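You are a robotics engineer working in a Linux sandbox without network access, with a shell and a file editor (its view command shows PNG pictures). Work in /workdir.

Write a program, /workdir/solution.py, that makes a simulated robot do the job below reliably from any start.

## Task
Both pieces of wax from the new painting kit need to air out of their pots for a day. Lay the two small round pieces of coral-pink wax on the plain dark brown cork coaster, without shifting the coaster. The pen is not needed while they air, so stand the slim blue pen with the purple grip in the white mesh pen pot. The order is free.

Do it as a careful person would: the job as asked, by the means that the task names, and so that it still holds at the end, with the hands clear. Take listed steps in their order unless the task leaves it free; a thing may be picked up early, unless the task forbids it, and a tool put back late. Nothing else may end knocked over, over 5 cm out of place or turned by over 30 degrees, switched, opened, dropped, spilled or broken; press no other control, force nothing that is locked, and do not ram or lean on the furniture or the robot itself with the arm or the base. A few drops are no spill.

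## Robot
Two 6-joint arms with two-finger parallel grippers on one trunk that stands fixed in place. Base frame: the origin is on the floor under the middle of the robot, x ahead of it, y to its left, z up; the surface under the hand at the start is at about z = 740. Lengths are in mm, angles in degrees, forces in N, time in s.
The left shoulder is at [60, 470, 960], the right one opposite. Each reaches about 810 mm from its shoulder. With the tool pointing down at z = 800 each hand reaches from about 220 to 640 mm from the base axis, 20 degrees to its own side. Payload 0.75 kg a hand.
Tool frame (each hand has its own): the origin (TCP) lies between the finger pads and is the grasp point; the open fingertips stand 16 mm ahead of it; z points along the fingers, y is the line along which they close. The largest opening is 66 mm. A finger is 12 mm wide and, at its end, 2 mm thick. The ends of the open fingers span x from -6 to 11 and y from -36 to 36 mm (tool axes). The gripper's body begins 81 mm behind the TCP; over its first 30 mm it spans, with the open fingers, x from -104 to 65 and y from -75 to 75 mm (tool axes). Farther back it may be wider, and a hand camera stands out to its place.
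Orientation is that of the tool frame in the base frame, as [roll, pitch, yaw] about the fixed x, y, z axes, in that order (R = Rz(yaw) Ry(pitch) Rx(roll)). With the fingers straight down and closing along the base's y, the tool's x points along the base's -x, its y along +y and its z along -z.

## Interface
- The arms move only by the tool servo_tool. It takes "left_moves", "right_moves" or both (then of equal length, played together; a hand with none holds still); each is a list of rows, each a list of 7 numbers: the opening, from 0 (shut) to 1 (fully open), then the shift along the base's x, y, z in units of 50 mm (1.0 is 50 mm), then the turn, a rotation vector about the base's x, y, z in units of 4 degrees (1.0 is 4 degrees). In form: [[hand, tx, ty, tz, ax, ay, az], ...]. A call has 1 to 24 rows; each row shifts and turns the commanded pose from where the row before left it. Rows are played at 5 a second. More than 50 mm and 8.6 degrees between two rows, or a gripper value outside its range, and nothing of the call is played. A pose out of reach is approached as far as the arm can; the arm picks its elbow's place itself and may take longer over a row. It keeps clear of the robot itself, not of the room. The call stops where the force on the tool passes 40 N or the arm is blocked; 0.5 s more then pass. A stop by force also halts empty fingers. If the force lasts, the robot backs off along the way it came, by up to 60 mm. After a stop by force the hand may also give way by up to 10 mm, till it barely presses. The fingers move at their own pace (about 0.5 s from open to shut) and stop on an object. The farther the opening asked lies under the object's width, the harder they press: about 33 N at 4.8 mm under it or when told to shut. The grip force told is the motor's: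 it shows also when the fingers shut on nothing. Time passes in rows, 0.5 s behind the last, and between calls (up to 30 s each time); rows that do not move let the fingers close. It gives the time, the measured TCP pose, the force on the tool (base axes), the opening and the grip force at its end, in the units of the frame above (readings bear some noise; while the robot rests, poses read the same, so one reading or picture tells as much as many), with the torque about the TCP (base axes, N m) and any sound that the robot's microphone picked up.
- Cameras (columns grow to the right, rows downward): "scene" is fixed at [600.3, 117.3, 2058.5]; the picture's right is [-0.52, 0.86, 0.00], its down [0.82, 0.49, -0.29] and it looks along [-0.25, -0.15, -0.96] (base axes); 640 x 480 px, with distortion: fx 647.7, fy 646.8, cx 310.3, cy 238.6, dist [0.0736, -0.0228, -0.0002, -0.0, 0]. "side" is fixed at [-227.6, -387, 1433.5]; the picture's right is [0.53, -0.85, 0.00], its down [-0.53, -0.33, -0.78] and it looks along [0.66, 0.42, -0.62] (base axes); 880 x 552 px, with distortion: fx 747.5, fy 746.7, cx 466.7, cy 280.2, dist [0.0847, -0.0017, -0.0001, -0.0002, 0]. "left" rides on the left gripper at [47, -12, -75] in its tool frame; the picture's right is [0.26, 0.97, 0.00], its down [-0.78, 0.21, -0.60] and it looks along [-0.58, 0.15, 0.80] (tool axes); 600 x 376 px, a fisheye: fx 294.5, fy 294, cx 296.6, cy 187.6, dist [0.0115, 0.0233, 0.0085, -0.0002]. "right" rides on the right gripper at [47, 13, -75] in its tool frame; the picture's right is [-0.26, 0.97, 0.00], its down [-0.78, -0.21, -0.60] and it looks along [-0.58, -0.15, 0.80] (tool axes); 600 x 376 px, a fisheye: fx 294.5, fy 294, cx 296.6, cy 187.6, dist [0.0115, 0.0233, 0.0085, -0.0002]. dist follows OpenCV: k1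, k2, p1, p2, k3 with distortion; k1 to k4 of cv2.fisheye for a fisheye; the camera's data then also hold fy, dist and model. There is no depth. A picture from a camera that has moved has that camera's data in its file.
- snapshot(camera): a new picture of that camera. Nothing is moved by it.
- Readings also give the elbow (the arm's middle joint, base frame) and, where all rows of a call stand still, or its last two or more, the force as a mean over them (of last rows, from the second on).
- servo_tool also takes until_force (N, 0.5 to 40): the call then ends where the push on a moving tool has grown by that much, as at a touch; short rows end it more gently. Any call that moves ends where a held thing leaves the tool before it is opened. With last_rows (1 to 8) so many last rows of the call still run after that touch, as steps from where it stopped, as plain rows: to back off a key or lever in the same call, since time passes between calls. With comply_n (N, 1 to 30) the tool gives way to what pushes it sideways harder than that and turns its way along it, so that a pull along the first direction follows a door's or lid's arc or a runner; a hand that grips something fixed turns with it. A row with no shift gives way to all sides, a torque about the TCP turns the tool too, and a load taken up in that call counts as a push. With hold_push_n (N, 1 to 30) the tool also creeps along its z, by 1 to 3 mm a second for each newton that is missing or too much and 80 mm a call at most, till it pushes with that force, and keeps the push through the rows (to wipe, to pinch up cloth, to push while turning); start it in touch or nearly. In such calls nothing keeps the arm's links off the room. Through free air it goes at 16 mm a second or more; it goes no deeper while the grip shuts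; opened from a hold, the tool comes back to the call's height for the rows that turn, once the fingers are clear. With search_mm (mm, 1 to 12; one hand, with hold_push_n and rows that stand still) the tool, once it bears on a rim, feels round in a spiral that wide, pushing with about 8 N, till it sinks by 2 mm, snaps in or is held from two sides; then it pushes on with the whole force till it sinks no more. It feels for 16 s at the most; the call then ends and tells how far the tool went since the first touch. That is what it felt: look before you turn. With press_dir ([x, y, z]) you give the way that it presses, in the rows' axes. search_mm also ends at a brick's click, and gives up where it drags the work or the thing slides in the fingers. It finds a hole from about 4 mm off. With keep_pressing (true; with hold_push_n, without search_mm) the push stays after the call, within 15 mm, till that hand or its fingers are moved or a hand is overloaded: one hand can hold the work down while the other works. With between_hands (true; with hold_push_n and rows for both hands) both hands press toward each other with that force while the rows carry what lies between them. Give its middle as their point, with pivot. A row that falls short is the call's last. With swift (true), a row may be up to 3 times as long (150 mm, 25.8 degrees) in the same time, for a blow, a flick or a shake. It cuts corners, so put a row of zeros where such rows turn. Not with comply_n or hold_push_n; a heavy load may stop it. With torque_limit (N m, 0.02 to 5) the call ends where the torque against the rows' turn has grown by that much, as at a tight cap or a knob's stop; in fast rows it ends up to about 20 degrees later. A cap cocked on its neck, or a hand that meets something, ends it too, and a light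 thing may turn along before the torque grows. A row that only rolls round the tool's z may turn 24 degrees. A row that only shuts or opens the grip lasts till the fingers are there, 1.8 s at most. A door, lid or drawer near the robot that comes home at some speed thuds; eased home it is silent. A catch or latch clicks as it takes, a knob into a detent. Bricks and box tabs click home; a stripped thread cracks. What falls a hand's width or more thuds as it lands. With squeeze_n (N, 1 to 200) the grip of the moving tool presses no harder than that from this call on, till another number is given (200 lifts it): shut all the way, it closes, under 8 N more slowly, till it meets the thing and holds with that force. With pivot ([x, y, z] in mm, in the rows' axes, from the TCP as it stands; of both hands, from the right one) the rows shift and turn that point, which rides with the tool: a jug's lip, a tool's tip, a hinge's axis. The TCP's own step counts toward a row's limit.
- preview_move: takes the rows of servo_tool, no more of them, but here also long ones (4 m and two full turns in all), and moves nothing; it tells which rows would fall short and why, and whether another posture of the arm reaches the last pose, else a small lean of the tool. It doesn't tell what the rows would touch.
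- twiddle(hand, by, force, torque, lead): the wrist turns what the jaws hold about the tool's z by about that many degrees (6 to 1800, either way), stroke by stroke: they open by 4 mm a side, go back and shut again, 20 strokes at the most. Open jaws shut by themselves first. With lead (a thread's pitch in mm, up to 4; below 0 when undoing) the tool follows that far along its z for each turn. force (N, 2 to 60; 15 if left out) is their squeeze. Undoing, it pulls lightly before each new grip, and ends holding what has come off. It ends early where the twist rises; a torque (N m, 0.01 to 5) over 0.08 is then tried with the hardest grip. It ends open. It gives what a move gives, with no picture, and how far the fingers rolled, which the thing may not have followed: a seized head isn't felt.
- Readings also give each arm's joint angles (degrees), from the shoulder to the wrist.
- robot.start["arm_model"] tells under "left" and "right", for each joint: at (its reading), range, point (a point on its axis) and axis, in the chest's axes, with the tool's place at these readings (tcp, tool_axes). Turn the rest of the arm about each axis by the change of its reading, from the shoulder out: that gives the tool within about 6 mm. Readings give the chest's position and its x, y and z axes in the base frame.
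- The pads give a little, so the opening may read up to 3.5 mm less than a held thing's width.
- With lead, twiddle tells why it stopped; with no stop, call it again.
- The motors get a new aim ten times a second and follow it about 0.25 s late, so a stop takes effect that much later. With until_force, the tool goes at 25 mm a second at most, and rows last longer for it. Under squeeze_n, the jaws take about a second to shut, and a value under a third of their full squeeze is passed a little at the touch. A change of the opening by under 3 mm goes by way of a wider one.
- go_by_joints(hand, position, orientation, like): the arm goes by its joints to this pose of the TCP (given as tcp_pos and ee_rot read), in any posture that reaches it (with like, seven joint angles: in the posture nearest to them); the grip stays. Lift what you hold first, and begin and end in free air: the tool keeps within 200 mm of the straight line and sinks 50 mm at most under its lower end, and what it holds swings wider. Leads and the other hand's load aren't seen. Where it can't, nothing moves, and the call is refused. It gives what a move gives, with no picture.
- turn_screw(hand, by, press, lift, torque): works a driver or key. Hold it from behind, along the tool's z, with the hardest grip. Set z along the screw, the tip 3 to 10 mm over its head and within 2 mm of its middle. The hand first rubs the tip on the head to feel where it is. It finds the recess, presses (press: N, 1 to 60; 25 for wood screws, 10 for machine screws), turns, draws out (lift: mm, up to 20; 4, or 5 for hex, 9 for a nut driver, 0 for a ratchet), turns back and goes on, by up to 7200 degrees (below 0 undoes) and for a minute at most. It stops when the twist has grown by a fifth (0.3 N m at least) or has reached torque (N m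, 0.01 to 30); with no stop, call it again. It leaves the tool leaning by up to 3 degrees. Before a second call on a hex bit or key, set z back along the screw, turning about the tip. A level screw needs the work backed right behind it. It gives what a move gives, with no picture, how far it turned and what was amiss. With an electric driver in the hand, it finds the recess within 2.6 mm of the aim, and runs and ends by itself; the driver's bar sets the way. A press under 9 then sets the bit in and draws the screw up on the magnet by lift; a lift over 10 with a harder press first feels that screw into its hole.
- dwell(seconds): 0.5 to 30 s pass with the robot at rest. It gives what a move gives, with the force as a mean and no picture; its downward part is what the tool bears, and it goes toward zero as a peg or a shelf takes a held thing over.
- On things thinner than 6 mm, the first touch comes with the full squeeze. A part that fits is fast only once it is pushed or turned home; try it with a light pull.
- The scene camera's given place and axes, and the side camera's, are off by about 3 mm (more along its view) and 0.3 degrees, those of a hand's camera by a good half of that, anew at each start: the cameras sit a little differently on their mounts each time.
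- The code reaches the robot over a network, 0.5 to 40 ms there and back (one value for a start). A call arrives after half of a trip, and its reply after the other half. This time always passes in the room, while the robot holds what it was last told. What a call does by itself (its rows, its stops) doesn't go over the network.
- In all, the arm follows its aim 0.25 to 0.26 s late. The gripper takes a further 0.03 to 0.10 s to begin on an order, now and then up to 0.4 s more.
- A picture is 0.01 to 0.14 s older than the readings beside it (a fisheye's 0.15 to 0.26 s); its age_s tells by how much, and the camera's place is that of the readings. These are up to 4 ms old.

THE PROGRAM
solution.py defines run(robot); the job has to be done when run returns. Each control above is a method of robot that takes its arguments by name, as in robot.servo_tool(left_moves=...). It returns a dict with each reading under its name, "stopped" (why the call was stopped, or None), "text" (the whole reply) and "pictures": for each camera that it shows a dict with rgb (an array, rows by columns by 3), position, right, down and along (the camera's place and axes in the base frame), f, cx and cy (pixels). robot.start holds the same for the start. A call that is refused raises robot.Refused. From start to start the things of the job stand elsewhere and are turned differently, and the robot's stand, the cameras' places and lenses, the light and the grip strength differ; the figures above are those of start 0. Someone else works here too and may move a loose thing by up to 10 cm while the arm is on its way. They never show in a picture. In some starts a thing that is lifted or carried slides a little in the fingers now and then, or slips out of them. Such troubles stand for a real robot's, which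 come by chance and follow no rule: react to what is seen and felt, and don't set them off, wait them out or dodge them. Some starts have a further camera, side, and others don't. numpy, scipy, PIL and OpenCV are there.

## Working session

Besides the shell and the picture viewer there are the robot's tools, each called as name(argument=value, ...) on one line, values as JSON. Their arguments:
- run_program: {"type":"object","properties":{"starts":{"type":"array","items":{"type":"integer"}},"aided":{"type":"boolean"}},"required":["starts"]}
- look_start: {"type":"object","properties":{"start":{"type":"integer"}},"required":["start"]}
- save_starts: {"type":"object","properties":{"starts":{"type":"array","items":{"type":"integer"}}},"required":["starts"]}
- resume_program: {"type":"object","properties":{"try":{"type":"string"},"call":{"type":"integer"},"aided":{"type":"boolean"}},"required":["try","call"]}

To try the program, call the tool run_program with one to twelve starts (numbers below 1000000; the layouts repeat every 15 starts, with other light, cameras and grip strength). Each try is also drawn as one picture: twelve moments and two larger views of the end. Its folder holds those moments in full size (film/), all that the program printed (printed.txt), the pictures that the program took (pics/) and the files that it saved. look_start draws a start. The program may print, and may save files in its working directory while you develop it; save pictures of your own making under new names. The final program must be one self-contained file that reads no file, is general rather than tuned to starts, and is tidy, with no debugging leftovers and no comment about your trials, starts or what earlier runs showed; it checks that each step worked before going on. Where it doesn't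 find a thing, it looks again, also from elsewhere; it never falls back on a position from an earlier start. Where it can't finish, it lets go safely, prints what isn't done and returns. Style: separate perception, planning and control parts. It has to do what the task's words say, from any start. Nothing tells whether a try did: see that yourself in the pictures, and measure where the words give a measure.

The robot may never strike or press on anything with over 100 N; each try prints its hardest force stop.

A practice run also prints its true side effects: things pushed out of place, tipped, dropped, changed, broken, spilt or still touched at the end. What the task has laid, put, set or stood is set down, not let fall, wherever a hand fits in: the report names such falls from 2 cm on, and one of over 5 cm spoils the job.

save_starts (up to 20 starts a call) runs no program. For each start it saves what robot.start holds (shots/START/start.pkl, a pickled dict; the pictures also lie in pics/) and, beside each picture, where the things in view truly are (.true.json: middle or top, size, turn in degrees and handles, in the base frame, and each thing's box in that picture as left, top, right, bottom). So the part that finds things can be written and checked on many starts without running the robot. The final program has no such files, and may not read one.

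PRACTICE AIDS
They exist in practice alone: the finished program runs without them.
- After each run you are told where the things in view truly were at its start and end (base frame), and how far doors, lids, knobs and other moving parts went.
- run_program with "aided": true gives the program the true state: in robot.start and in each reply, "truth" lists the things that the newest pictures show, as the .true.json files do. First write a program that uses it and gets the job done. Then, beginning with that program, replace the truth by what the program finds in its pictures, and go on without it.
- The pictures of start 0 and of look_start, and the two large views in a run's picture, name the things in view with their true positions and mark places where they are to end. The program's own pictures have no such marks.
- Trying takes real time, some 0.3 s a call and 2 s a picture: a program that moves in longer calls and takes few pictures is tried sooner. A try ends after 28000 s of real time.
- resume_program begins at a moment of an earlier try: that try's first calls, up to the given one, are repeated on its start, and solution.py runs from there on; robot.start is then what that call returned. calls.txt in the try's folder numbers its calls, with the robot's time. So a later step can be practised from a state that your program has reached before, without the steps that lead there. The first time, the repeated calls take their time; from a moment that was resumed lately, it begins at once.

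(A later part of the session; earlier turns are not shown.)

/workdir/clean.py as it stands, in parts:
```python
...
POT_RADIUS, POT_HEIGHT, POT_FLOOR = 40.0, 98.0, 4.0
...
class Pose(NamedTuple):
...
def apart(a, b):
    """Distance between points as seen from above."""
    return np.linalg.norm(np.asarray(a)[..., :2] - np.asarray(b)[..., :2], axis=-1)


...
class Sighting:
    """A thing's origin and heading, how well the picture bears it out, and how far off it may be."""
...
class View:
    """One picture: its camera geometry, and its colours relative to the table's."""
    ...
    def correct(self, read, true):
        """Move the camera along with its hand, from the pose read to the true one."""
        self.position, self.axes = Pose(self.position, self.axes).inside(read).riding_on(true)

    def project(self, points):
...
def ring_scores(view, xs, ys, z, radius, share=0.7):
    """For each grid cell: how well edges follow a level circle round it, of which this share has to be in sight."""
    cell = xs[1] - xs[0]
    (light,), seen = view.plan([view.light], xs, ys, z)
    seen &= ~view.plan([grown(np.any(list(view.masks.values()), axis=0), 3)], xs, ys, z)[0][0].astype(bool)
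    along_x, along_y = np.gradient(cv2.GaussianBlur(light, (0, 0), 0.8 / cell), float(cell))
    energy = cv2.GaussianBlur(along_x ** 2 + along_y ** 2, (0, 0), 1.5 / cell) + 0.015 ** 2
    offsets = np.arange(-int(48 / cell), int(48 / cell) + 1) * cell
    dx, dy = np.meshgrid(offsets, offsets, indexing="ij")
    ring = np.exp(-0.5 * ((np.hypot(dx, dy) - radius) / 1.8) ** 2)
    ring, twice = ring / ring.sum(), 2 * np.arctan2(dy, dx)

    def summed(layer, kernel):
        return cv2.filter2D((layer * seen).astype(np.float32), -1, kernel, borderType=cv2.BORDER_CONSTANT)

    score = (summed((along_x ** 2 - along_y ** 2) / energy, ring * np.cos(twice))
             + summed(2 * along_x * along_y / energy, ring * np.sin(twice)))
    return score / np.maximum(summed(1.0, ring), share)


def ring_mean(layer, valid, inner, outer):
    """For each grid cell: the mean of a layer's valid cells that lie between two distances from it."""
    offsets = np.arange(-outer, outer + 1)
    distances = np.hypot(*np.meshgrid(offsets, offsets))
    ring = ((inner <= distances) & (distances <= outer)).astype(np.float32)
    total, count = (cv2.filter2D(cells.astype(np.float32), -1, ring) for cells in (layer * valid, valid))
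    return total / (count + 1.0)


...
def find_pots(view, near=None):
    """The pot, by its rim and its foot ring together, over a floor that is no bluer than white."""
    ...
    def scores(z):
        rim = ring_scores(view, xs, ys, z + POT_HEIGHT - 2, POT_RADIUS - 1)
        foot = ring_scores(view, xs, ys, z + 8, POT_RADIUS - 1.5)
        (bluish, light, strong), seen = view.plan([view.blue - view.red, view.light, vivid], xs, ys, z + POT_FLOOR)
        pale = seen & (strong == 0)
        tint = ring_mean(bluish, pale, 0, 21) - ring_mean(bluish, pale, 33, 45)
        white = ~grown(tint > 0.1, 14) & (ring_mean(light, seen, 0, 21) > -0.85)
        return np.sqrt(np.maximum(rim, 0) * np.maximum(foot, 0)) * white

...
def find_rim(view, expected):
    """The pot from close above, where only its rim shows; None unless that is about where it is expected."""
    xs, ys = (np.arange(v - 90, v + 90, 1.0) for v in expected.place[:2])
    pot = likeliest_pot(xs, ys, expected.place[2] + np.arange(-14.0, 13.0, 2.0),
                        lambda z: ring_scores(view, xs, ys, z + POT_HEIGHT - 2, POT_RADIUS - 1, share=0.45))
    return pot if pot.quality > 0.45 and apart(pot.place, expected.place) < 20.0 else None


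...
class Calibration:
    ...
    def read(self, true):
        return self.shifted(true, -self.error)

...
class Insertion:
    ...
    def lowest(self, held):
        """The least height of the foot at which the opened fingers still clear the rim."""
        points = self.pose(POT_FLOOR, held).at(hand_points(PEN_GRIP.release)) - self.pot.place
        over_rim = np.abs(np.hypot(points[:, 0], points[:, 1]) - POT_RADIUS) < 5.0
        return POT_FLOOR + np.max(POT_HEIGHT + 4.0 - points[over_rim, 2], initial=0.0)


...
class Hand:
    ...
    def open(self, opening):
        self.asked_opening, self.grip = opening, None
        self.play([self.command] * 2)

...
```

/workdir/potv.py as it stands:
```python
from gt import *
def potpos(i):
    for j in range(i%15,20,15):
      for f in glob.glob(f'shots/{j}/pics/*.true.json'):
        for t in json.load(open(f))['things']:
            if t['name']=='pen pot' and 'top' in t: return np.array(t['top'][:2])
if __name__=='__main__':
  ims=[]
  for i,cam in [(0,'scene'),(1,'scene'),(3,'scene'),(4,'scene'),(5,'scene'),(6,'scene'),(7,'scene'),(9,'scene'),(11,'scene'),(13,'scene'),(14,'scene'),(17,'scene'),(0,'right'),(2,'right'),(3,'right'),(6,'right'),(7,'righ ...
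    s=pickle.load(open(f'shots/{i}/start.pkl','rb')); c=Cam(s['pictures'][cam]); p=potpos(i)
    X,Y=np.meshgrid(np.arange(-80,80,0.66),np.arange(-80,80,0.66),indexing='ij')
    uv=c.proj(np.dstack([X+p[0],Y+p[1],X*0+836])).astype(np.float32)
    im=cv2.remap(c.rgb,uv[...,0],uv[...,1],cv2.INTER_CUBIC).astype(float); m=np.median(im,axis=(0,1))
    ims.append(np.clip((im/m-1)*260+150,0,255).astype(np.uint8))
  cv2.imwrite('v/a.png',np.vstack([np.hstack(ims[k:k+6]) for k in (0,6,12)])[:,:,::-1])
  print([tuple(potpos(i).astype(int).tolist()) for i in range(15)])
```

```bash
cd /workdir && cat src/3_control.py src/4_job.py; cat build.sh dev.py lg.sh
```

```text
# ================================================================= control

ROW_SHIFT, ROW_TURN, ROWS_PER_CALL = 30.0, 6.0, 24
CREEP, LEAST_FRICTION, TOUCH_FORCE = 1.5, 5.0, 3.5
SLACK_FORCE, SLIDE_WIDTH = 6.0, 2.5


class Hand:
    """Moves one soft arm to true poses, and feels and looks with it."""

    def __init__(self, robot, arm):
        self.robot, self.arm, self.side = robot, arm, arm.side
        self.reading = robot.start
        self.command, self.lag = self.read_pose, (np.zeros(3), np.zeros(3))
        self.calibration = Calibration(arm.waist)
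        self.friction, self.touch_height = [], 3.0
        self.asked_opening, self.grip, self.held, self.firm_width = FULL_OPENING, None, None, None

    @property
    def read_pose(self):
        return Pose(np.array(self.reading[f"{self.side}_tcp_pos"]), turn("xyz", self.reading[f"{self.side}_ee_rot"]))

    @property
    def pose(self):
        return self.calibration.true(self.read_pose)

    @property
    def opening(self):
        return self.reading[f"{self.side}_opening"]

    @property
    def push(self):
        return self.reading[f"{self.side}_force"][2]

    def play(self, poses, **options):
        """Command one pose a row; a stop, a shortfall or a slip in the fingers is a setback."""
        for first in range(0, len(poses), ROWS_PER_CALL):
            way = [self.command, *poses[first:first + ROWS_PER_CALL]]
            steps = (before.way_to(after) for before, after in zip(way, way[1:]))
            rows = [[self.asked_opening / FULL_OPENING, *(shift / 50).tolist(), *(rotation / 4).tolist()]
                    for shift, rotation in steps]
            try:
                self.reading = self.robot.servo_tool(**{f"{self.side}_moves": rows}, **options)
            except self.robot.Refused as refusal:
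                raise Setback(f"a move was refused: {refusal}") from refusal
            stopped = self.reading["stopped"] or ("out of reach" in self.reading["text"] and "a move fell short")
            self.command = self.read_pose if stopped else way[-1]
            self.check_hold()
            if stopped:
                raise Setback(stopped)

    def check_hold(self):
        if self.grip and self.opening < 1.0:
            self.grip = None
            raise Setback("what was held has left the fingers")
        if self.grip and self.firm_width and abs(self.opening - self.firm_width) > SLIDE_WIDTH:
            self.firm_width = None
            raise Setback("what is held has slid in the fingers")

    def follow(self, way):
        """Play a closely spaced way in rows of even length, and come to rest."""
        steps = [before.way_to(after) for before, after in zip(way, way[1:])]
        lengths = np.cumsum([0.0] + [max(np.linalg.norm(shift) / ROW_SHIFT, np.linalg.norm(rotation) / ROW_TURN)
                                     for shift, rotation in steps])
        ends = np.searchsorted(lengths, np.linspace(0, lengths[-1], int(lengths[-1]) + 2)[1:-1])
        self.play([way[end] for end in ends] + [way[-1]] * 2)

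    def command_for(self, goal):
        return self.arm.within_reach(self.calibration.read(goal).moved(*self.lag))

    def swing(self, goal):
        self.follow(self.arm.swing(self.command, self.command_for(goal)))

    def move(self, goal):
        self.follow(self.arm.line(self.command, self.command_for(goal)))

    def descend(self, goal):
        """Move down, and note how the tool trails its command, as it will on the rest of the way down."""
        self.move(goal)
        self.lag = self.read_pose.way_to(self.command)
        self.friction = [*self.friction[-2:], self.push]

    def rise_to(self, z):
        if z > self.pose.place[2]:
            self.move(self.pose.moved((z - self.pose.place[2]) * UP))

    def nod(self, *steps):
        """Go up or down by the shoulder alone, so that the other joints' friction neither shows nor drags the tool."""
        self.play([self.arm.raised_by_shoulder(self.command, height) for height in np.cumsum(steps)])

    def creep(self, goal, before, beyond=0.0, step=CREEP):
        """Creep down from before a goal to beyond it, unless the tool is borne up; whether it is."""
        self.descend(self.arm.raised_by_shoulder(goal, before))
        heights = [self.pose.place[2]]
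        for _ in range(int((before + beyond + 25.0) / step)):
            if heights[-1] < goal.place[2] - beyond + step / 2:
                return False
            self.nod(-step)
            heights.append(self.pose.place[2])
            stalled = len(heights) > 2 and heights[-3] - heights[-1] < 0.7 * step
            if stalled and self.push > max(np.median(self.friction), LEAST_FRICTION) + TOUCH_FORCE:
                return True
        self.command = self.read_pose
        raise Setback("the hand doesn't come down")

    def relax(self):
        """Stop pressing after a touch; the joints' friction keeps the tool where it is."""
        self.nod(8.0)

    def ease_off(self):
        """Rise from a touch until the tool is just free."""
        start = self.read_pose.place[2]
        self.relax()
        for _ in range(40):
            if self.read_pose.place[2] - start >= 1.0:
                return
            self.nod(CREEP)
        raise Setback("the hand doesn't come free")

    def lift(self):
        self.nod(8.0, 8.0, 8.0, 8.0)

    def open(self, opening):
        self.asked_opening, self.grip = opening, None
        self.play([self.command] * 2)

    def close(self, grip, thing, point):
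        """Grip a thing at a point of it, which centres and squares it, and note its pose in the tool frame."""
        held = thing.pose.inside(self.pose)
        pinched = held.at(point) * [1.0, 0.0, 1.0]
        if thing.kind == "pen":
            along = held.axes[:, 0] * [1.0, 0.0, 1.0]
            held = held.moved(0.0, np.degrees(np.cross(held.axes[:, 0], along)))
        self.held = held.moved(pinched - held.at(point))
        self.asked_opening = 0.0
        self.play([self.command] * 3, squeeze_n=grip.force)
        if not grip.widths[0] <= self.opening <= grip.widths[1]:
            width = self.opening
            self.open(grip.opening)
            raise Setback(f"the fingers shut to {width:.0f} mm")
        self.grip, self.firm_width = grip, self.opening

    def slacken(self):
        """Hold so lightly that what is held can turn and slide."""
        self.firm_width = None
        self.play([self.command], squeeze_n=SLACK_FORCE)

    def view(self):
        view = take_view(self.robot, self.side)
        view.correct(self.read_pose, self.pose)
        return view

    def calibrate(self, landmarks):
        """Find the hand's true pose anew from the mapped things in its view."""
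        self.calibration = Calibration(self.arm.waist)
        view = self.view()
        for within in (60.0, 25.0):
            before = self.pose
            sightings = [(mapped, find_near(view, mapped, within + mapped.doubt)) for mapped in landmarks]
            self.calibration.pairs = []
            self.calibration.refine(self.read_pose, view, [pair for pair in sightings if pair[1]])
            view.correct(before, self.pose)

    def sight(self, view, mapped, within):
        """Where a mapped thing is seen from this hand, which also refines the calibration; None if it isn't."""
        seen = find_near(view, mapped, within + mapped.doubt)
        if seen is None:
            return None
        in_tool = seen.pose.inside(self.pose)
        self.calibration.refine(self.read_pose, view, [(mapped, seen)])
        pose = in_tool.riding_on(self.pose)
        return replace(seen, place=pose.place, heading=bearing(pose.axes[:, 0]) if seen.kind == "pen" else 0.0)


def take_view(robot, camera):
    return View(robot.snapshot(camera=camera)["pictures"][camera])


# ================================================================= the job

MOST_STEPS, MOST_SETBACKS = 20, 7
CARRY_HEIGHT, RELEASE_HEIGHT = 60.0, 3.5
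SAFE_Z = TABLE_Z + 235.0


def survey(robot, hands):
    """Map the table from overhead; look from elsewhere for whatever doesn't show there."""
    table = Table(take_view(robot, "scene"))
    if not table.complete:
        table = Table(take_view(robot, "scene"))
    if not table.complete and "side" in robot.start["pictures"]:
        table.add(take_view(robot, "side"), doubt=8.0)
    for arm, pose in lookouts(hands, table):
        if table.complete:
            break
        hand = hands[arm]
        try:
            hand.swing(pose)
            hand.calibrate(table.landmarks)
            table.add(hand.view(), doubt=20.0)
        except Setback as setback:
            print(f"The search was cut short: {setback}")
        park(hand)
    return table


def look_at(hand, anchor):
    """Where the hand's camera shows a mapped thing; a bare spot is taken as mapped."""
    if anchor.kind == "spot":
        return anchor
    seen = hand.sight(hand.view(), anchor, 30.0) or hand.sight(hand.view(), anchor, 30.0)
    if seen is None:
        raise Setback(f"the {anchor.kind} is not where it was")
    return seen


def close_in(hand, approach, heights, seen=None):
    """Come down in stages, aiming anew at each on what the hand's camera shows; the last sighting."""
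    for height in heights:
        hand.descend(approach.pose(height, seen))
        seen = look_at(hand, approach.anchor)
    return seen


def take(hand, table, approach):
    """Close the fingers on a lying thing, with their tips at the table, and lift it."""
    grip = PEN_GRIP if approach.anchor.kind == "pen" else WAX_GRIP
    hand.open(grip.opening)
    hand.swing(approach.lookout())
    hand.calibrate(table.landmarks)
    seen, drift = None, np.zeros(3)
    for _ in range(3):
        seen = close_in(hand, approach, (100.0, 50.0, 25.0), seen)
        goal = approach.pose(hand.touch_height, seen)
        touched = hand.creep(goal.moved(-drift), before=8.0, beyond=9.0)
        early = hand.pose.place[2] - goal.place[2]
        hand.relax()
        seen = look_at(hand, approach.anchor)
        miss = hand.pose.place - approach.pose(3.0, seen).place
        fits = np.abs(turn("z", -seen.heading - approach.yaw) @ miss) < grip.leeway
        if touched and fits[1:].all():
            hand.touch_height = np.clip(hand.touch_height + early, 1.0, 6.0)
            if fits[0]:
                hand.close(grip, seen, approach.point)
                return hand.lift()
        drift[:2] += np.clip(0.5 * (miss - hand.arm.raised_by_shoulder(goal, early).place + goal.place)[:2], -3, 3)
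        hand.lift()
        hand.move(approach.pose(140.0, seen))
    raise Setback(f"the fingers don't get round the {approach.anchor.kind}")


def carry_height(table, hand, goal):
    """Low, so that a slip does no harm, unless the pot is by the way or the hand is higher already."""
    way = np.array([pose.place for pose in hand.arm.swing(hand.pose, hand.arm.within_reach(goal))])
    by_pot = table.pot is not None and apart(way, table.pot.place).min() < POT_RADIUS + 110
    return max(CARRY_HEIGHT + by_pot * POT_HEIGHT, hand.pose.at(PINCH)[2] - TABLE_Z)


def set_down(hand, table, approach, point):
    """Carry what is held to where an approach ends, lower its given point onto that, and let go.

    The pen comes down slantwise in a slack grip, so that its long end may touch first and trail.
    """
    slant = -0.85 * np.sign(approach.point[0]) if hand.grip is PEN_GRIP else 0.0
    approach = replace(approach, load=hand.held.at(point), slant=slant)
    height = carry_height(table, hand, approach.pose(CARRY_HEIGHT))
    hand.rise_to(approach.pose(height).place[2])
    hand.swing(approach.pose(height))
    if slant:
        hand.slacken()
    stages = [stage for stage in (PEN_LENGTH, 40.0, 26.0) if stage < height]
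    seen = close_in(hand, approach, stages, look_at(hand, approach.anchor))
    if hand.creep(approach.pose(RELEASE_HEIGHT, seen), before=11.0):
        hand.ease_off()
    hand.open(hand.grip.release)
    hand.lift()


def stand_pen(hand, insertion):
    """Lower the held pen into the pot and let go."""
    hand.rise_to(SAFE_Z)
    for side in (1.0, -1.0):
        hand.swing(insertion.lookout(side))
        view = hand.view()
        held, pot = find_held_pen(view, hand.pose, hand.held), hand.sight(view, insertion.pot, 30.0)
        if held is None or np.isinf(insertion.strain(held)):
            raise Setback("the pen doesn't sit as it was gripped")
        if pot:
            break
    else:
        raise Setback("the pot is not where it was")
    hand.move(insertion.pose(POT_HEIGHT + 50.0, held, pot))
    hand.descend(insertion.pose(POT_HEIGHT + 30.0, held, pot))
    if hand.creep(insertion.pose(POT_HEIGHT - 14.0, held, pot), before=28.0, step=4.0):
        raise Setback("the pen has met the rim")
    hand.descend(insertion.pose(32.0, held, pot))
    pot = find_rim(hand.view(), pot)
    if pot is None:
        raise Setback("the rim doesn't show round the pen")
    hand.slacken()
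    if hand.creep(insertion.pose(insertion.lowest(held), held, pot), before=12.0):
        hand.ease_off()
    hand.open(PEN_GRIP.release)
    hand.lift()
    hand.move(hand.pose.moved(-45.0 * hand.pose.axes[:, 2] + 20.0 * UP))


def carry_out(hand, table, step):
    """Do a step; the way that failed, if one did."""
    way = step.take
    try:
        take(hand, table, way)
        way = step.bring
        if isinstance(way, Insertion):
            stand_pen(hand, way)
        else:
            set_down(hand, table, way, step.take.point)
        return None
    except Setback as setback:
        print(f"Setback with the {step.take.anchor.kind}: {setback}")
        return way if hand.grip else step.take


def pen_hangs(hand):
    """Whether the held pen has swung far down, or even out of sight behind the fingertips."""
    held = find_held_pen(hand.view(), hand.pose, hand.held)
    return held is None or np.linalg.norm(hand.held.way_to(held)[1]) > 57.0


def put_back(hand, planner, origin):
    """Lay whatever is still held where it came from, or on a bare spot."""
    table, back = planner.table, replace(origin, anchor=replace(origin.anchor, kind="spot"))
    for _ in range(3):
        if hand.grip is None:
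            return
        try:
            hand.lift()
            if table.pot and apart(hand.pose.place, table.pot.place) < POT_RADIUS + 110:
                hand.rise_to(SAFE_Z + 25.0)
            hanging = hand.grip is PEN_GRIP and pen_hangs(hand)
            set_down(hand, table, (hanging and planner.hanging_pen_lay(hand.arm)) or back, origin.point)
        except Setback as setback:
            print(f"Putting it back was cut short: {setback}")
    if hand.grip:
        with contextlib.suppress(Setback):
            hand.open(hand.grip.release)


def park(hand):
    """Take a hand up and out of the overhead camera's view."""
    for _ in range(3):
        try:
            hand.rise_to(SAFE_Z)
            hand.swing(hand.arm.rest)
            return
        except Setback as setback:
            print(f"Parking was cut short: {setback}")


def undone(table):
    laid = sum(table.laid(wax) for wax in table.waxes)
    return ([f"{WAX_COUNT - laid} of the wax pieces not seen on the coaster"] * (laid < WAX_COUNT)
            + ["the pen not seen in the pot"] * (not table.pen_in_pot))


def run(robot):
    arms = [Arm(robot.start, side) for side in ("left", "right")]
    hands = {arm: Hand(robot, arm) for arm in arms}
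    for hand in hands.values():
        park(hand)
    table, failed, detours = survey(robot, hands), [], 0
    for _ in range(MOST_STEPS):
        planner = Planner(arms, table, failed, detours)
        steps = planner.steps()
        if not steps or len(failed) >= MOST_SETBACKS:
            break
        step = steps[len(failed) // 2 % len(steps)]
        hand = hands[step.take.arm]
        failure = carry_out(hand, table, step)
        if failure:
            failed.append(failure)
            put_back(hand, planner, step.take)
        elif step.onward:
            detours += 1
        park(hand)
        table = survey(robot, hands)
    print("Not done: " + "; ".join(undone(table)) if undone(table) else "Done.")
#!/bin/sh
cd /workdir; cat src/[0-9]*.py > solution.py; cp solution.py clean.py
[ "$1" = dev ] && cat dev.py >> solution.py
python3 -c "import solution"


# ---- development logging ----
import pickle as _pk
_LOG = []
_run = run
def _fmt(v): return np.array2string(np.asarray(v, float), precision=1, suppress_small=True, separator=',').replace(' ', '')
_OUT = []
def _say(*a): _OUT.append(' '.join(str(x) for x in a))
def _wrap(cls, name, after):
    f = getattr(cls, name)
    def g(self, *a, **k):
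        try:
            r = f(self, *a, **k)
        except Setback as e:
            _say(name, 'SETBACK', e); raise
        after(self, r, *a, **k)
        return r
    setattr(cls, name, g)
def _tup(r): return ' '.join(str(x) for x in r) if r else r
def _h(s): return f"{s.reading['clock']:.0f} {s.side[0]}"
def _mv(n):
    def after(s, r, goal):
        d, w = goal.way_to(s.pose)
        _say(_h(s), n, _fmt(goal.place), 'err', _fmt(d), _fmt(w), 'F', _fmt(s.reading[s.side + '_force']), 'op', s.opening)
    return after
_wrap(Hand, 'swing', _mv('swing')); _wrap(Hand, 'move', _mv('move'))
_wrap(Hand, 'creep', lambda s, r, *a, **k: _say(_h(s), 'creep', r, _fmt(s.pose.place), 'fric', _fmt(s.friction), 'dz', round(float(s.pose.place[2]-a[0].place[2]),1), 'tipz', round(float(s.pose.at(FINGERTIP)[:, 2].min()), 1), 'F', _fmt(s.reading[s.side + '_force'])))
_wrap(Hand, 'ease_off', lambda s, r, *a: _say(_h(s), 'eased', _fmt(s.pose.place)))
_wrap(Hand, 'lift', lambda s, r, *a: _say(_h(s), 'lifted', _fmt(s.pose.place), 'th', round(float(s.touch_height),1)))
_wrap(Hand, 'close', lambda s, r, *a: _say(_h(s), 'closed', s.opening, s.reading[s.side + '_finger_force'], _fmt(s.pose.place)))
_wrap(Hand, 'open', lambda s, r, *a: _say(_h(s), 'opened', s.opening, _fmt(s.pose.place)))
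_wrap(Hand, 'calibrate', lambda s, r, *a: _say(_h(s), 'calib', _fmt(s.calibration.error), [p[3].kind for p in s.calibration.pairs]))
_wrap(Hand, 'sight', lambda s, r, v, m, w: _say(_h(s), 'sight', m.kind, _tup(r and (_fmt(r.place - m.place), round(float(r.heading - m.heading), 1), round(float(r.quality), 2), 'tool', _fmt(s.pose.local(r.place)))), 'cal', _fmt(s.calibration.error)))
_pl = Hand.play
def _play(s, poses, **k):
    try: _pl(s, poses, **k)
    finally: _LOG.append(('play', s.side, s.reading['clock'], s.command.place, s.read_pose.place, s.reading[s.side + '_force'], s.opening, s.reading['stopped']))
Hand.play = _play
_hv = Hand.view
def _view(s):
    v = _hv(s); _LOG[-1][2].update(side=s.side, read=tuple(s.read_pose), true=tuple(s.pose), holding=s.grip and tuple(s.grip)); return v
Hand.view = _view
def take_view(robot, camera):
    r = robot.snapshot(camera=camera); _LOG.append(('pic', camera, dict(picture=r['pictures'][camera]))); _say('   pic', sum(e[0] == 'pic' for e in _LOG) - 1, camera)
    return View(r['pictures'][camera])
_fh = find_held_pen
def find_held_pen(view, tool, held):
    r = _fh(view, tool, held); _LOG[-1][2].update(held=tuple(held))
    _say('held pen', r and [_fmt(x) for x in held.way_to(r)]); return r
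_fr = find_rim
def find_rim(view, pot):
    r = _fr(view, pot); _LOG[-1][2].update(pot=pot.place)
    _say('rim', r and (_fmt(r.place - pot.place), round(r.quality, 2))); return r
_sv = survey
def survey(robot, hands):
    t = _sv(robot, hands)
    _say('survey', *[f"{x.kind}{_fmt(x.place)}q{x.quality:.2f}" for x in t.landmarks + [t.pot] if x], t.pen and round(t.pen.heading), 'inpot', t.pen_in_pot); return t
_tk = take
def take(hand, table, a):
    _say('TAKE', a.anchor.kind, hand.side, 'lean', a.lean, 'yaw', round(a.yaw + a.anchor.heading), _fmt(a.point), 'cost', round(a.cost, 1)); return _tk(hand, table, a)
def run(robot):
    try: _run(robot)
    finally:
        open('dev.txt', 'w').write('\n'.join(_OUT) + '\n'); _pk.dump(_LOG, open('dev.pkl', 'wb'))
#!/bin/sh
# lg.sh run [pattern]: compact log with picture numbers folded in
awk '/^   pic/{p="#"$2" "; next} {print p $0; p=""}' runs/$1/dev.txt | grep -E "${2:-.}" | sed 's/ cal \[.*//; s/ op [0-9.]*$//' | cut -c1-150
```

```bash
cd /workdir && cat potm.py ed.py; ls shots | tr '\n' ' '; ls runs | tr '\n' ' '; awk 'length>120{print FILENAME": "FNR}' src/*.py
```

```text
import pickle,numpy as np,cv2,clean as S,glob,pv
from potv import potpos
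from gt import alltruth
keep={}
def lp(xs,ys,levels,scores):
    keep['s']=scores(levels[0]); keep['g']=np.stack(np.meshgrid(xs,ys,indexing='ij'),-1); return S.Sighting('pot',np.zeros(3),quality=0)
S.likeliest_pot=lp
for cam in ('scene','side'):
  o=[];st=[]
  for i in [*range(20),*range(100,120)]:
    s=pickle.load(open(f'shots/{i}/start.pkl','rb'))
    if cam not in s['pictures']: continue
    v=S.View(s['pictures'][cam]); S.find_pots(v); d=S.apart(keep['g'],np.array(potpos(i%15)))
    o.append(f"{keep['s'][d<25].max():.2f}/{keep['s'][d>60].max():.2f}")
    if cam=='scene':
        T=alltruth(i%15); W=[t['centre'] for t in T if 'pink' in t['name'] or 'coaster' in t['name']]
        for mid,patch in S.blobs(v,'coral'):
            p=v.on_plane(mid,743.)
            if S.in_work_area(p) and 260<p[0]<480 and abs(p[1])<330 and min(S.apart(w,p) for w in W)>65: st.append((i,p[:2].round().tolist(),int(patch.sum()),round(float(np.percentile(v.red[patch],75)),2)))
  print(cam,*o); print(st)
def sub(f,*pairs):
    p=open(f).read()
    for a,b in pairs:
        assert a in p,(f,a)
        p=p.replace(a,b)
    open(f,'w').write(p)
0 1 10 100 101 102 103 104 105 106 107 108 109 11 110 111 112 113 114 115 116 117 118 119 12 13 14 15 16 17 18 19 2 3 4 5 6 7 8 9 002_start0 003_start0 003_start10 003_start9 004_start0 004_start15 004_start9 005_start0 006_start1 006_start2 006_start3 006_start4 007_start1 007_start2 007_start3 007_start4 007_start7 008_start7 009_start7 010_start5 010_start6 010_start7 010_start8 011_start10 011_start11 011_start12 011_start13 011_start14 011_start9 012_start14 013_start12 014_start12 015_start12 015_start14 015_start29 015_start44 016_start14 017_start14 018_start13 019_start14 020_start14 src/2_planning.py: 58
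src/2_planning.py: 271
```

```bash
cd /workdir && ./build.sh && time python3 potm.py | cut -c1-900
```

```text
scene 0.42/0.36 0.55/0.24 0.55/0.29 0.51/0.31 0.54/0.29 0.48/0.34 0.48/0.32 0.60/0.32 0.66/0.20 0.60/0.30 0.46/0.24 0.63/0.34 0.44/0.34 0.58/0.38 0.56/0.25 0.33/0.35 0.64/0.34 0.58/0.26 0.47/0.28 0.57/0.39 0.60/0.34 0.63/0.34 0.43/0.26 0.43/0.32 0.64/0.31 0.44/0.35 0.32/0.26 0.50/0.21 0.54/0.30 0.44/0.41 0.42/0.33 0.56/0.27 0.43/0.33 0.08/0.28 0.65/0.39 0.53/0.37 0.49/0.30 0.35/0.26 0.63/0.32 0.54/0.32
[]
side 0.72/0.36 0.62/0.19 0.63/0.23 0.66/0.18 0.51/0.29 0.42/0.29 0.57/0.26 0.59/0.32 0.51/0.24 0.54/0.24 0.64/0.19 0.52/0.26 0.60/0.18 0.61/0.27 0.61/0.25 0.56/0.37 0.61/0.25 0.65/0.20 0.66/0.25 0.65/0.29 0.56/0.26 0.61/0.19 0.57/0.20 0.54/0.28 0.59/0.23 0.61/0.27 0.64/0.32 0.64/0.20 0.66/0.19 0.46/0.27 0.59/0.20 0.60/0.19 0.60/0.28 0.57/0.24 0.46/0.37 0.67/0.29 0.66/0.30 0.45/0.32 0.53/0.24 0.61/0.25
[]
real	0m20.778s
user	0m19.299s
sys	0m1.655s
```

```bash
cd /workdir && cat > potq.py <<'E'
import pickle,numpy as np,cv2,clean as S,sys
from potv import potpos
keep={}
def lp(xs,ys,levels,scores):
    keep['s']=scores(levels[0]); keep['g']=np.stack(np.meshgrid(xs,ys,indexing='ij'),-1); return S.Sighting('pot',np.zeros(3),quality=0)
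S.likeliest_pot=lp
ims=[]
for i in [0,12,15,102,103,105,109,110,112,117]:
    s=pickle.load(open(f'shots/{i}/start.pkl','rb'))
    v=S.View(s['pictures']['scene']); S.find_pots(v); d=S.apart(keep['g'],np.array(potpos(i%15)))
    row=[]
    for m in (d<25,d>60):
        sc=np.where(m,keep['s'],0); k=np.unravel_index(sc.argmax(),sc.shape); p=np.append(keep['g'][k],790)
        u=v.project(p).astype(int); rgb=np.pad(s['pictures']['scene']['rgb'],((50,50),(50,50),(0,0)))
        c=cv2.resize(rgb[u[1]+10:u[1]+90,u[0]+10:u[0]+90],None,fx=2.4,fy=2.4,interpolation=cv2.INTER_CUBIC)
        cv2.putText(c,f'{i} {sc.max():.2f}',(2,14),0,0.5,(255,0,0),1); row.append(c)
    ims.append(np.vstack(row))
cv2.imwrite('v/a.png',np.vstack([np.hstack(ims[:5]),np.hstack(ims[5:])])[...,::-1])
E
python3 potq.py
```

```text
(no output)
```

View /workdir/v/a.png

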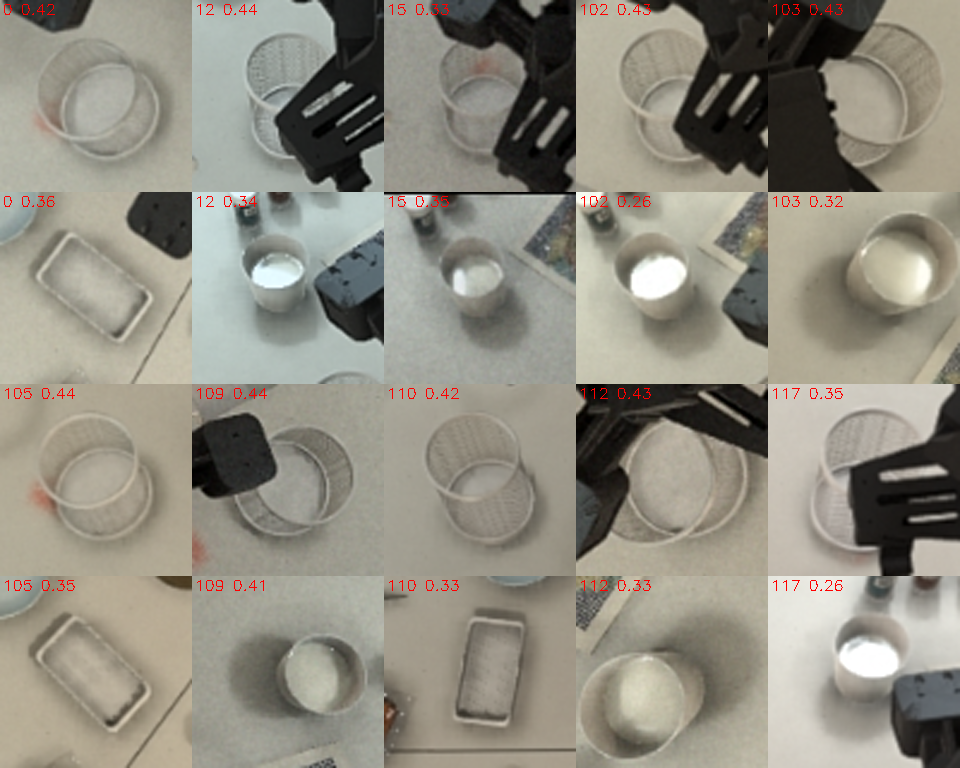

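```bash
cd /workdir && cat > pote.py <<'E'
import pickle,numpy as np,cv2,clean as S,glob,sys,re
from potv import potpos
src=open('clean.py').read()
def variant(*pairs):
    p=src
    for a,b in pairs:
        assert a in p,a
        p=p.replace(a,b)
    import types; m=types.ModuleType('m'); sys.modules['m']=m; exec(p,m.__dict__); return m
pics=[]
for i in [*range(20),*range(100,120)]:
    s=pickle.load(open(f'shots/{i}/start.pkl','rb')); pics.append((i%15,s['pictures']['scene'],'s'))
for f in sorted(glob.glob('runs/01[015]*/dev.pkl')):
    L=pickle.load(open(f,'rb')); n=int(re.search(r'start(\d+)',f)[1])
    p=[e[2]['picture'] for e in L if e[0]=='pic' and e[1]=='scene']
    pics.append((n%15,p[0],'r'))
def test(name,*pairs):
    m=variant(*pairs); keep={}
    def lp(xs,ys,levels,scores):
        keep['s']=scores(levels[0]); keep['g']=np.stack(np.meshgrid(xs,ys,indexing='ij'),-1); return m.Sighting('pot',np.zeros(3),quality=0)
    m.likeliest_pot=lp; T=[];F=[]
    for n,p,k in pics:
        m.find_pots(m.View(p)); d=m.apart(keep['g'],np.array(potpos(n))); T.append(keep['s'][d<25].max()); F.append(keep['s'][d>60].max())
    T,F=np.array(T),np.array(F)
    print(name,'true',np.sort(T)[:12].round(2),'false',np.sort(F)[::-1][:6].round(2),'ratio',np.sort(T/F)[:8].round(2),flush=True)
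if __name__=='__main__':
    test('base')
    test('floor.008',('0.015 ** 2','0.008 ** 2'))
    test('floor.005',('0.015 ** 2','0.005 ** 2'))
    test('floor.008 sig1.2',('0.015 ** 2','0.008 ** 2'),('radius) / 1.8','radius) / 1.2'))
    test('floor.008 sig2.5',('0.015 ** 2','0.008 ** 2'),('radius) / 1.8','radius) / 2.5'))
    test('floor.008 r+1',('0.015 ** 2','0.008 ** 2'),('POT_RADIUS - 1)','POT_RADIUS)'),('POT_RADIUS - 1.5)','POT_RADIUS - .5)'))
    test('floor.008 r-1',('0.015 ** 2','0.008 ** 2'),('POT_RADIUS - 1)','POT_RADIUS-2)'),('POT_RADIUS - 1.5)','POT_RADIUS - 2.5)'))
E
time python3 pote.py
```

```text
base true [0.1 0.3 0.3 0.3 0.4 0.4 0.4 0.4 0.4 0.4 0.4 0.4] false [0.4 0.4 0.4 0.4 0.4 0.4] ratio [0.3 0.9 1.1 1.2 1.2 1.3 1.3 1.3]
floor.008 true [0.1 0.4 0.4 0.4 0.5 0.5 0.5 0.5 0.5 0.5 0.6 0.6] false [0.5 0.5 0.5 0.5 0.5 0.5] ratio [0.3 1.  1.  1.1 1.1 1.1 1.2 1.2]
floor.005 true [0.1 0.4 0.5 0.5 0.5 0.5 0.5 0.6 0.6 0.6 0.6 0.6] false [0.6 0.6 0.6 0.6 0.6 0.5] ratio [0.3 0.9 1.  1.  1.  1.1 1.1 1.1]
floor.008 sig1.2 true [0.1 0.4 0.5 0.5 0.5 0.6 0.6 0.6 0.6 0.6 0.6 0.6] false [0.5 0.5 0.5 0.5 0.5 0.5] ratio [0.3 1.  1.1 1.1 1.2 1.2 1.2 1.2]
floor.008 sig2.5 true [0.1 0.3 0.4 0.4 0.4 0.5 0.5 0.5 0.5 0.5 0.5 0.5] false [0.5 0.5 0.5 0.5 0.5 0.5] ratio [0.3 0.9 1.  1.  1.1 1.1 1.1 1.2]
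floor.008 r+1 true [0.1 0.4 0.4 0.4 0.5 0.5 0.5 0.5 0.5 0.6 0.6 0.6] false [0.5 0.5 0.5 0.5 0.5 0.5] ratio [0.3 1.1 1.1 1.1 1.1 1.2 1.2 1.3]
floor.008 r-1 true [0.1 0.4 0.4 0.5 0.5 0.5 0.5 0.5 0.5 0.5 0.5 0.5] false [0.6 0.5 0.5 0.5 0.5 0.5] ratio [0.3 0.9 0.9 1.  1.1 1.1 1.2 1.2]
real	1m42.908s
user	1m33.657s
sys	0m8.464s
```

```bash
cd /workdir && cat > potf.py <<'E'
from pote import *
np.set_printoptions(precision=2)
old=src[src.index('    along_x, along_y = np.gradient(cv2.GaussianBlur(light, (0, 0), 0.8'):src.index('def ring_mean')]
def ridge(blur,floor,sig,en=3.0):
    return (old,f'''    along_x, along_y = np.gradient(cv2.GaussianBlur(light, (0, 0), {blur} / cell), float(cell))
    (xx, xy), yy = np.gradient(along_x, float(cell)), np.gradient(along_y, float(cell))[1]
    energy = np.sqrt(cv2.GaussianBlur(xx ** 2 + 2 * xy ** 2 + yy ** 2, (0, 0), {en} / cell) + {floor} ** 2)
    offsets = np.arange(-int(48 / cell), int(48 / cell) + 1) * cell
    dx, dy = np.meshgrid(offsets, offsets, indexing="ij")
    ring = np.exp(-0.5 * ((np.hypot(dx, dy) - radius) / {sig}) ** 2)
    ring, a = ring / ring.sum(), np.arctan2(dy, dx)

    def summed(layer, kernel):
        return cv2.filter2D((layer * seen).astype(np.float32), -1, kernel, borderType=cv2.BORDER_CONSTANT)

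    score = -(summed(xx / energy, ring * np.cos(a)**2) + summed(yy / energy, ring * np.sin(a)**2) + summed(xy / energy, ring * np.sin(2*a)))
    return score / np.maximum(summed(1.0, ring), share)


''')
test('base')
test('ridge',ridge(0.8,0.005,1.0))
test('ridge f.002',ridge(0.8,0.002,1.0))
test('ridge f.01',ridge(0.8,0.01,1.0))
test('ridge r+1',ridge(0.8,0.005,1.0),('POT_RADIUS - 1)','POT_RADIUS)'),('POT_RADIUS - 1.5)','POT_RADIUS - .5)'))
test('ridge r-1',ridge(0.8,0.005,1.0),('POT_RADIUS - 1)','POT_RADIUS-2)'),('POT_RADIUS - 1.5)','POT_RADIUS - 2.5)'))
test('ridge foot-3',ridge(0.8,0.005,1.0),('POT_RADIUS - 1.5)','POT_RADIUS - 4)'))
test('ridge footz3',ridge(0.8,0.005,1.0),('z + 8,','z + 3,'))
E
time python3 potf.py
```

```text
base true [0.08 0.32 0.33 0.35 0.42 0.42 0.43 0.43 0.43 0.44 0.44 0.44] false [0.41 0.39 0.39 0.38 0.37 0.36] ratio [0.3  0.94 1.08 1.16 1.25 1.26 1.27 1.3 ]
ridge true [0.14 0.24 0.3  0.3  0.31 0.31 0.38 0.4  0.42 0.42 0.44 0.48] false [0.38 0.36 0.34 0.33 0.33 0.31] ratio [0.61 0.8  0.97 1.12 1.15 1.15 1.42 1.5 ]
ridge f.002 true [0.16 0.25 0.32 0.32 0.32 0.34 0.4  0.45 0.48 0.48 0.48 0.53] false [0.53 0.5  0.49 0.49 0.47 0.47] ratio [0.52 0.59 0.79 0.79 0.8  0.82 1.08 1.22]
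ridge f.01 true [0.11 0.21 0.22 0.25 0.27 0.27 0.29 0.32 0.32 0.34 0.36 0.37] false [0.27 0.27 0.27 0.27 0.26 0.26] ratio [0.61 0.9  1.01 1.39 1.4  1.42 1.42 1.62]
ridge r+1 true [0.13 0.21 0.39 0.44 0.44 0.46 0.47 0.5  0.5  0.56 0.57 0.59] false [0.39 0.37 0.35 0.34 0.33 0.33] ratio [0.58 0.64 1.42 1.64 1.66 1.77 1.79 1.88]
ridge r-1 true [0.14 0.15 0.18 0.18 0.19 0.21 0.21 0.21 0.22 0.23 0.24 0.24] false [0.39 0.34 0.33 0.32 0.32 0.31] ratio [0.49 0.64 0.66 0.73 0.73 0.76 0.78 0.78]
ridge foot-3 true [0.11 0.16 0.16 0.16 0.16 0.17 0.17 0.17 0.18 0.18 0.18 0.18] false [0.36 0.34 0.33 0.32 0.32 0.31] ratio [0.36 0.57 0.6  0.6  0.62 0.63 0.63 0.63]
ridge footz3 true [0.12 0.21 0.24 0.25 0.25 0.31 0.34 0.34 0.39 0.41 0.41 0.44] false [0.36 0.34 0.33 0.33 0.32 0.32] ratio [0.57 0.71 0.93 0.95 0.95 0.95 1.06 1.06]
real	2m7.443s
user	1m59.976s
sys	0m9.267s
```

```bash
cd /workdir && sed -i '/^test(/d' potf.py && cat > potg.py <<'E'
from potf import *
def geo(r,f,zr=2,zf=8): return [('z + POT_HEIGHT - 2, POT_RADIUS - 1)\n        foot',f'z + POT_HEIGHT - {zr}, {r})\n        foot'),('z + 8, POT_RADIUS - 1.5)',f'z + {zf}, {f})')]
import sys
A=[(40,39.5,2,8),(40,40.5,2,8),(41,39.5,2,8),(40.5,40.5,2,8),(40,39.5,2,11),(40,39.5,2,6),(40,39.5,0,8),(40,39.5,5,8)]
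for g in A[int(sys.argv[1])::2]: test(str(g),ridge(0.8,0.006,1.0),*geo(*g))
E
(python3 potg.py 0 & python3 potg.py 1; wait)
```

```text
(40, 39.5, 2, 8) true [0.12 0.2  0.38 0.42 0.43 0.44 0.46 0.49 0.49 0.52 0.54 0.56] false [0.36 0.35 0.34 0.32 0.3  0.3 ] ratio [0.57 0.67 1.48 1.74 1.78 1.79 1.88 1.94]
(40, 40.5, 2, 8) true [0.12 0.2  0.37 0.4  0.42 0.44 0.45 0.47 0.48 0.48 0.5  0.5 ] false [0.35 0.34 0.33 0.32 0.32 0.31] ratio [0.58 0.7  1.51 1.6  1.68 1.72 1.78 1.79]
(41, 39.5, 2, 8) true [0.14 0.22 0.29 0.33 0.35 0.35 0.36 0.36 0.37 0.39 0.41 0.42] false [0.35 0.34 0.34 0.32 0.32 0.3 ] ratio [0.67 0.68 1.16 1.25 1.42 1.43 1.45 1.52]
(40.5, 40.5, 2, 8) true [0.12 0.27 0.36 0.37 0.38 0.41 0.43 0.44 0.44 0.45 0.45 0.45] false [0.36 0.33 0.33 0.32 0.31 0.3 ] ratio [0.57 0.94 1.35 1.5  1.58 1.6  1.62 1.63]
(40, 39.5, 2, 6) true [0.12 0.2  0.4  0.41 0.43 0.45 0.48 0.48 0.5  0.53 0.54 0.56] false [0.35 0.34 0.32 0.31 0.31 0.3 ] ratio [0.56 0.66 1.42 1.82 1.85 1.87 1.91 1.94]
(40, 39.5, 2, 11) true [0.13 0.2  0.31 0.33 0.42 0.46 0.47 0.47 0.49 0.5  0.5  0.52] false [0.37 0.36 0.35 0.34 0.32 0.31] ratio [0.6  0.69 1.29 1.46 1.56 1.6  1.72 1.76]
(40, 39.5, 5, 8) true [0.14 0.2  0.33 0.36 0.4  0.44 0.44 0.45 0.48 0.48 0.5  0.53] false [0.37 0.36 0.35 0.34 0.32 0.31] ratio [0.67 0.72 1.35 1.55 1.58 1.66 1.68 1.88]
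(40, 39.5, 0, 8) true [0.12 0.19 0.4  0.42 0.44 0.46 0.49 0.49 0.5  0.52 0.54 0.55] false [0.34 0.34 0.33 0.32 0.31 0.3 ] ratio [0.55 0.65 1.42 1.81 1.82 1.87 1.9  1.96]
```

```bash
cd /workdir && cat poth.py rimt3.py potv.py | head -70
```

```text
import pv,clean as S,glob,numpy as np,sys,time
for r in sorted(glob.glob(sys.argv[1])):
    P=pv.pics(r); pot=None
    for k,e in enumerate(P):
        if e[1]=='scene' and pot is None:
            p=S.find_pots(pv.view(e)); pot=p[0] if p else None
        if 'held' in e[2] and pot:
            t=time.time(); p=S.find_pots(pv.view(e),pot.place)
            print(r,k,p and (np.round(p[0].place-pot.place,1),round(p[0].quality,2)),round(time.time()-t,1))
import pv,clean as S,numpy as np,glob,sys
from dataclasses import replace
for r in sorted(glob.glob(sys.argv[1])):
    P=pv.pics(r)
    for k,e in enumerate(P):
        if 'pot' in e[2]:
            v=pv.view(e); p=e[2]['pot']; o=[]
            q=S.find_rim(v,S.Sighting('pot',p)); 
            neg=[S.find_rim(v,S.Sighting('pot',p+d*S.direction(a))) for d in (35,60,90) for a in range(0,360,90)]
            print(r,k,q and (np.round(q.place-p),round(q.quality,2)),[round(n.quality,2) for n in neg if n])
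from gt import *
def potpos(i):
    for j in range(i%15,20,15):
      for f in glob.glob(f'shots/{j}/pics/*.true.json'):
        for t in json.load(open(f))['things']:
            if t['name']=='pen pot' and 'top' in t: return np.array(t['top'][:2])
if __name__=='__main__':
  ims=[]
  for i,cam in [(0,'scene'),(1,'scene'),(3,'scene'),(4,'scene'),(5,'scene'),(6,'scene'),(7,'scene'),(9,'scene'),(11,'scene'),(13,'scene'),(14,'scene'),(17,'scene'),(0,'right'),(2,'right'),(3,'right'),(6,'right'),(7,'right'),(8,'right')]:
    s=pickle.load(open(f'shots/{i}/start.pkl','rb')); c=Cam(s['pictures'][cam]); p=potpos(i)
    X,Y=np.meshgrid(np.arange(-80,80,0.66),np.arange(-80,80,0.66),indexing='ij')
    uv=c.proj(np.dstack([X+p[0],Y+p[1],X*0+836])).astype(np.float32)
    im=cv2.remap(c.rgb,uv[...,0],uv[...,1],cv2.INTER_CUBIC).astype(float); m=np.median(im,axis=(0,1))
    ims.append(np.clip((im/m-1)*260+150,0,255).astype(np.uint8))
  cv2.imwrite('v/a.png',np.vstack([np.hstack(ims[k:k+6]) for k in (0,6,12)])[:,:,::-1])
  print([tuple(potpos(i).astype(int).tolist()) for i in range(15)])
```

```bash
cd /workdir && cat > poti.py <<'E'
from potf import *
import pv
def geo(r,f,zr=2,zf=8): return [('z + POT_HEIGHT - 2, POT_RADIUS - 1)\n        foot',f'z + POT_HEIGHT - {zr}, {r})\n        foot'),('z + 8, POT_RADIUS - 1.5)',f'z + {zf}, {f})'),('z + POT_HEIGHT - 2, POT_RADIUS - 1, share',f'z + POT_HEIGHT - {zr}, {r}, share'),('if pot.quality > 0.3 else','if 1 else'),('pot.quality > 0.45 and apart(pot.place, expected.place) < 20.0','1')]
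V={'base':geo(39,38.5),'r0.8':[ridge(0.8,0.006,1.0),*geo(40,39.5,1,7)],'r1.3':[ridge(1.3,0.005,1.0),*geo(40,39.5,1,7)]}
M={k:variant(*v) for k,v in V.items()}
def mv(m,e):
    v=m.View(e[2]['picture']); v.correct(m.Pose(*e[2]['read']),m.Pose(*e[2]['true'])); return v
if sys.argv[1]=='side':
  for k,m in M.items():
    keep={}
    def lp(xs,ys,levels,scores):
        keep['s']=scores(levels[0]); keep['g']=np.stack(np.meshgrid(xs,ys,indexing='ij'),-1); return m.Sighting('pot',np.zeros(3),quality=0)
    m.likeliest_pot=lp; T=[];F=[]
    for i in [*range(20),*range(100,120)]:
        s=pickle.load(open(f'shots/{i}/start.pkl','rb'))
        if 'side' not in s['pictures']: continue
        m.find_pots(m.View(s['pictures']['side'])); d=m.apart(keep['g'],np.array(potpos(i%15))); T.append(keep['s'][d<25].max()); F.append(keep['s'][d>60].max())
    T,F=np.array(T),np.array(F)
    print(k,'true',np.sort(T)[:12].round(2),'false',np.sort(F)[::-1][:6].round(2),'ratio',np.sort(T/F)[:8].round(2),flush=True)
else:
  for r in sorted(glob.glob('runs/01[015]*')):
    n=int(re.search(r'start(\d+)',r)[1]); tp=np.append(potpos(n%15),740)
    for k,e in enumerate(pv.pics(r)):
        if 'held' in e[2]:
            o=[m.find_pots(mv(m,e),tp)[0] for m in M.values()]
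            print(r[5:],k,'L',*[f'{np.round(p.place-tp).astype(int)}{p.quality:.2f}' for p in o])
        if 'pot' in e[2]:
            o=[m.find_rim(mv(m,e),m.Sighting('pot',e[2]['pot'])) for m in M.values()]
            print(r[5:],k,'R',*[f'{np.round(p.place-e[2]["pot"]).astype(int)}{p.quality:.2f}' for p in o])
E
(python3 poti.py side > /tmp/a & python3 poti.py hand > /tmp/b; wait; cat /tmp/a /tmp/b)
```

```text
base true [0.42 0.45 0.46 0.46 0.51 0.51 0.52 0.53 0.54 0.54 0.56 0.56] false [0.37 0.37 0.36 0.32 0.32 0.32] ratio [1.22 1.4  1.46 1.51 1.74 1.78 1.87 1.94]
r0.8 true [0.28 0.41 0.42 0.49 0.5  0.5  0.53 0.54 0.54 0.55 0.58 0.58] false [0.34 0.3  0.28 0.27 0.27 0.27] ratio [1.35 1.51 1.56 1.75 1.83 1.9  2.13 2.2 ]
r1.3 true [0.3  0.42 0.43 0.52 0.53 0.54 0.56 0.56 0.57 0.59 0.61 0.62] false [0.44 0.34 0.3  0.29 0.29 0.29] ratio [1.37 1.47 1.49 1.52 1.74 1.8  2.02 2.09]
010_start5 48 L [0 1 0]0.56 [1 1 0]0.58 [1 1 0]0.62
010_start5 49 R [-5  0  0]0.70 [-3  0 -2]0.80 [-2 -1 -2]0.85
010_start6 24 L [ 0 -4 12]0.52 [1 0 8]0.59 [1 0 8]0.63
010_start6 25 R [ 8  1 -8]0.80 [ 3 -6 -2]0.86 [ 4 -6 -2]0.90
010_start7 42 L [-4  6 12]0.60 [4 4 8]0.63 [4 4 8]0.70
010_start7 43 R [1 2 2]0.68 [0 3 2]0.64 [ 6 -2  0]0.70
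010_start7 50 L [0 6 4]0.60 [1 6 4]0.68 [1 6 4]0.72
010_start7 51 R [0 3 2]0.78 [2 3 0]0.78 [-1  5  2]0.82
010_start8 24 L [-4 -6  4]0.52 [ 1 -6  0]0.50 [ 1 -6  0]0.57
010_start8 25 R [ 4 -1 -2]0.66 [ 7 -4 -6]0.72 [ 8 -4 -6]0.76
011_start10 40 L [ 4 -8 -4]0.60 [ 6 -8  0]0.43 [ 6 -8  0]0.49
011_start10 41 R [ 2 -7  0]0.75 [ 0 -6  0]0.69 [-2 -4  2]0.74
011_start11 24 L [ 2 -6  0]0.55 [ 4 -6  0]0.61 [ 4 -5  0]0.64
011_start11 25 R [  1 -11   2]0.80 [  4 -11   0]0.94 [  4 -10   0]0.99
011_start12 36 L [  8 -18   0]0.59 [  8 -17   0]0.60 [ 10 -17   0]0.68
011_start12 37 R [ 4 -7 -6]0.73 [ 5 -6 -8]0.79 [ 6 -6 -8]0.89
011_start13 34 L [  0 -12   4]0.55 [  6 -12   0]0.44 [  6 -12   0]0.50
011_start13 35 R [ 0  2 -2]0.70 [ 3  1 -4]0.70 [ 3  1 -4]0.81
011_start14 30 L [-6 -8  4]0.60 [-5 -8  4]0.43 [-5 -8  4]0.47
011_start9 28 L [-5 13  8]0.55 [ 0 13  4]0.56 [ 0 13  4]0.60
011_start9 29 R [ 2  3 -2]0.68 [ 4  2 -4]0.87 [ 4  2 -4]0.97
015_start12 34 L [  6 -23   4]0.57 [ 10 -23   0]0.41 [ 10 -23   0]0.48
015_start12 35 R [ 6 -5 -8]0.70 [  7  -5 -10]0.79 [  7  -4 -10]0.88
015_start14 24 L [ -8 -10   0]0.52 [-5 -8  0]0.57 [-5 -8  0]0.65
015_start14 25 R [ 1 -1 -4]0.70 [ 3 -3 -6]0.80 [ 4 -3 -6]0.87
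015_start29 24 L [-8  2  4]0.55 [-6  2  4]0.50 [-10   2   8]0.56
015_start29 25 R [-6  0  0]0.71 [-4  1 -2]0.69 [-4  1 -2]0.77
015_start44 34 L [ 7 12  0]0.46 [12 12 -4]0.66 [12 12 -4]0.68
015_start44 35 R [ 4 -4 -4]0.64 [ 6 -4 -6]0.79 [ 6 -4 -6]0.87
```

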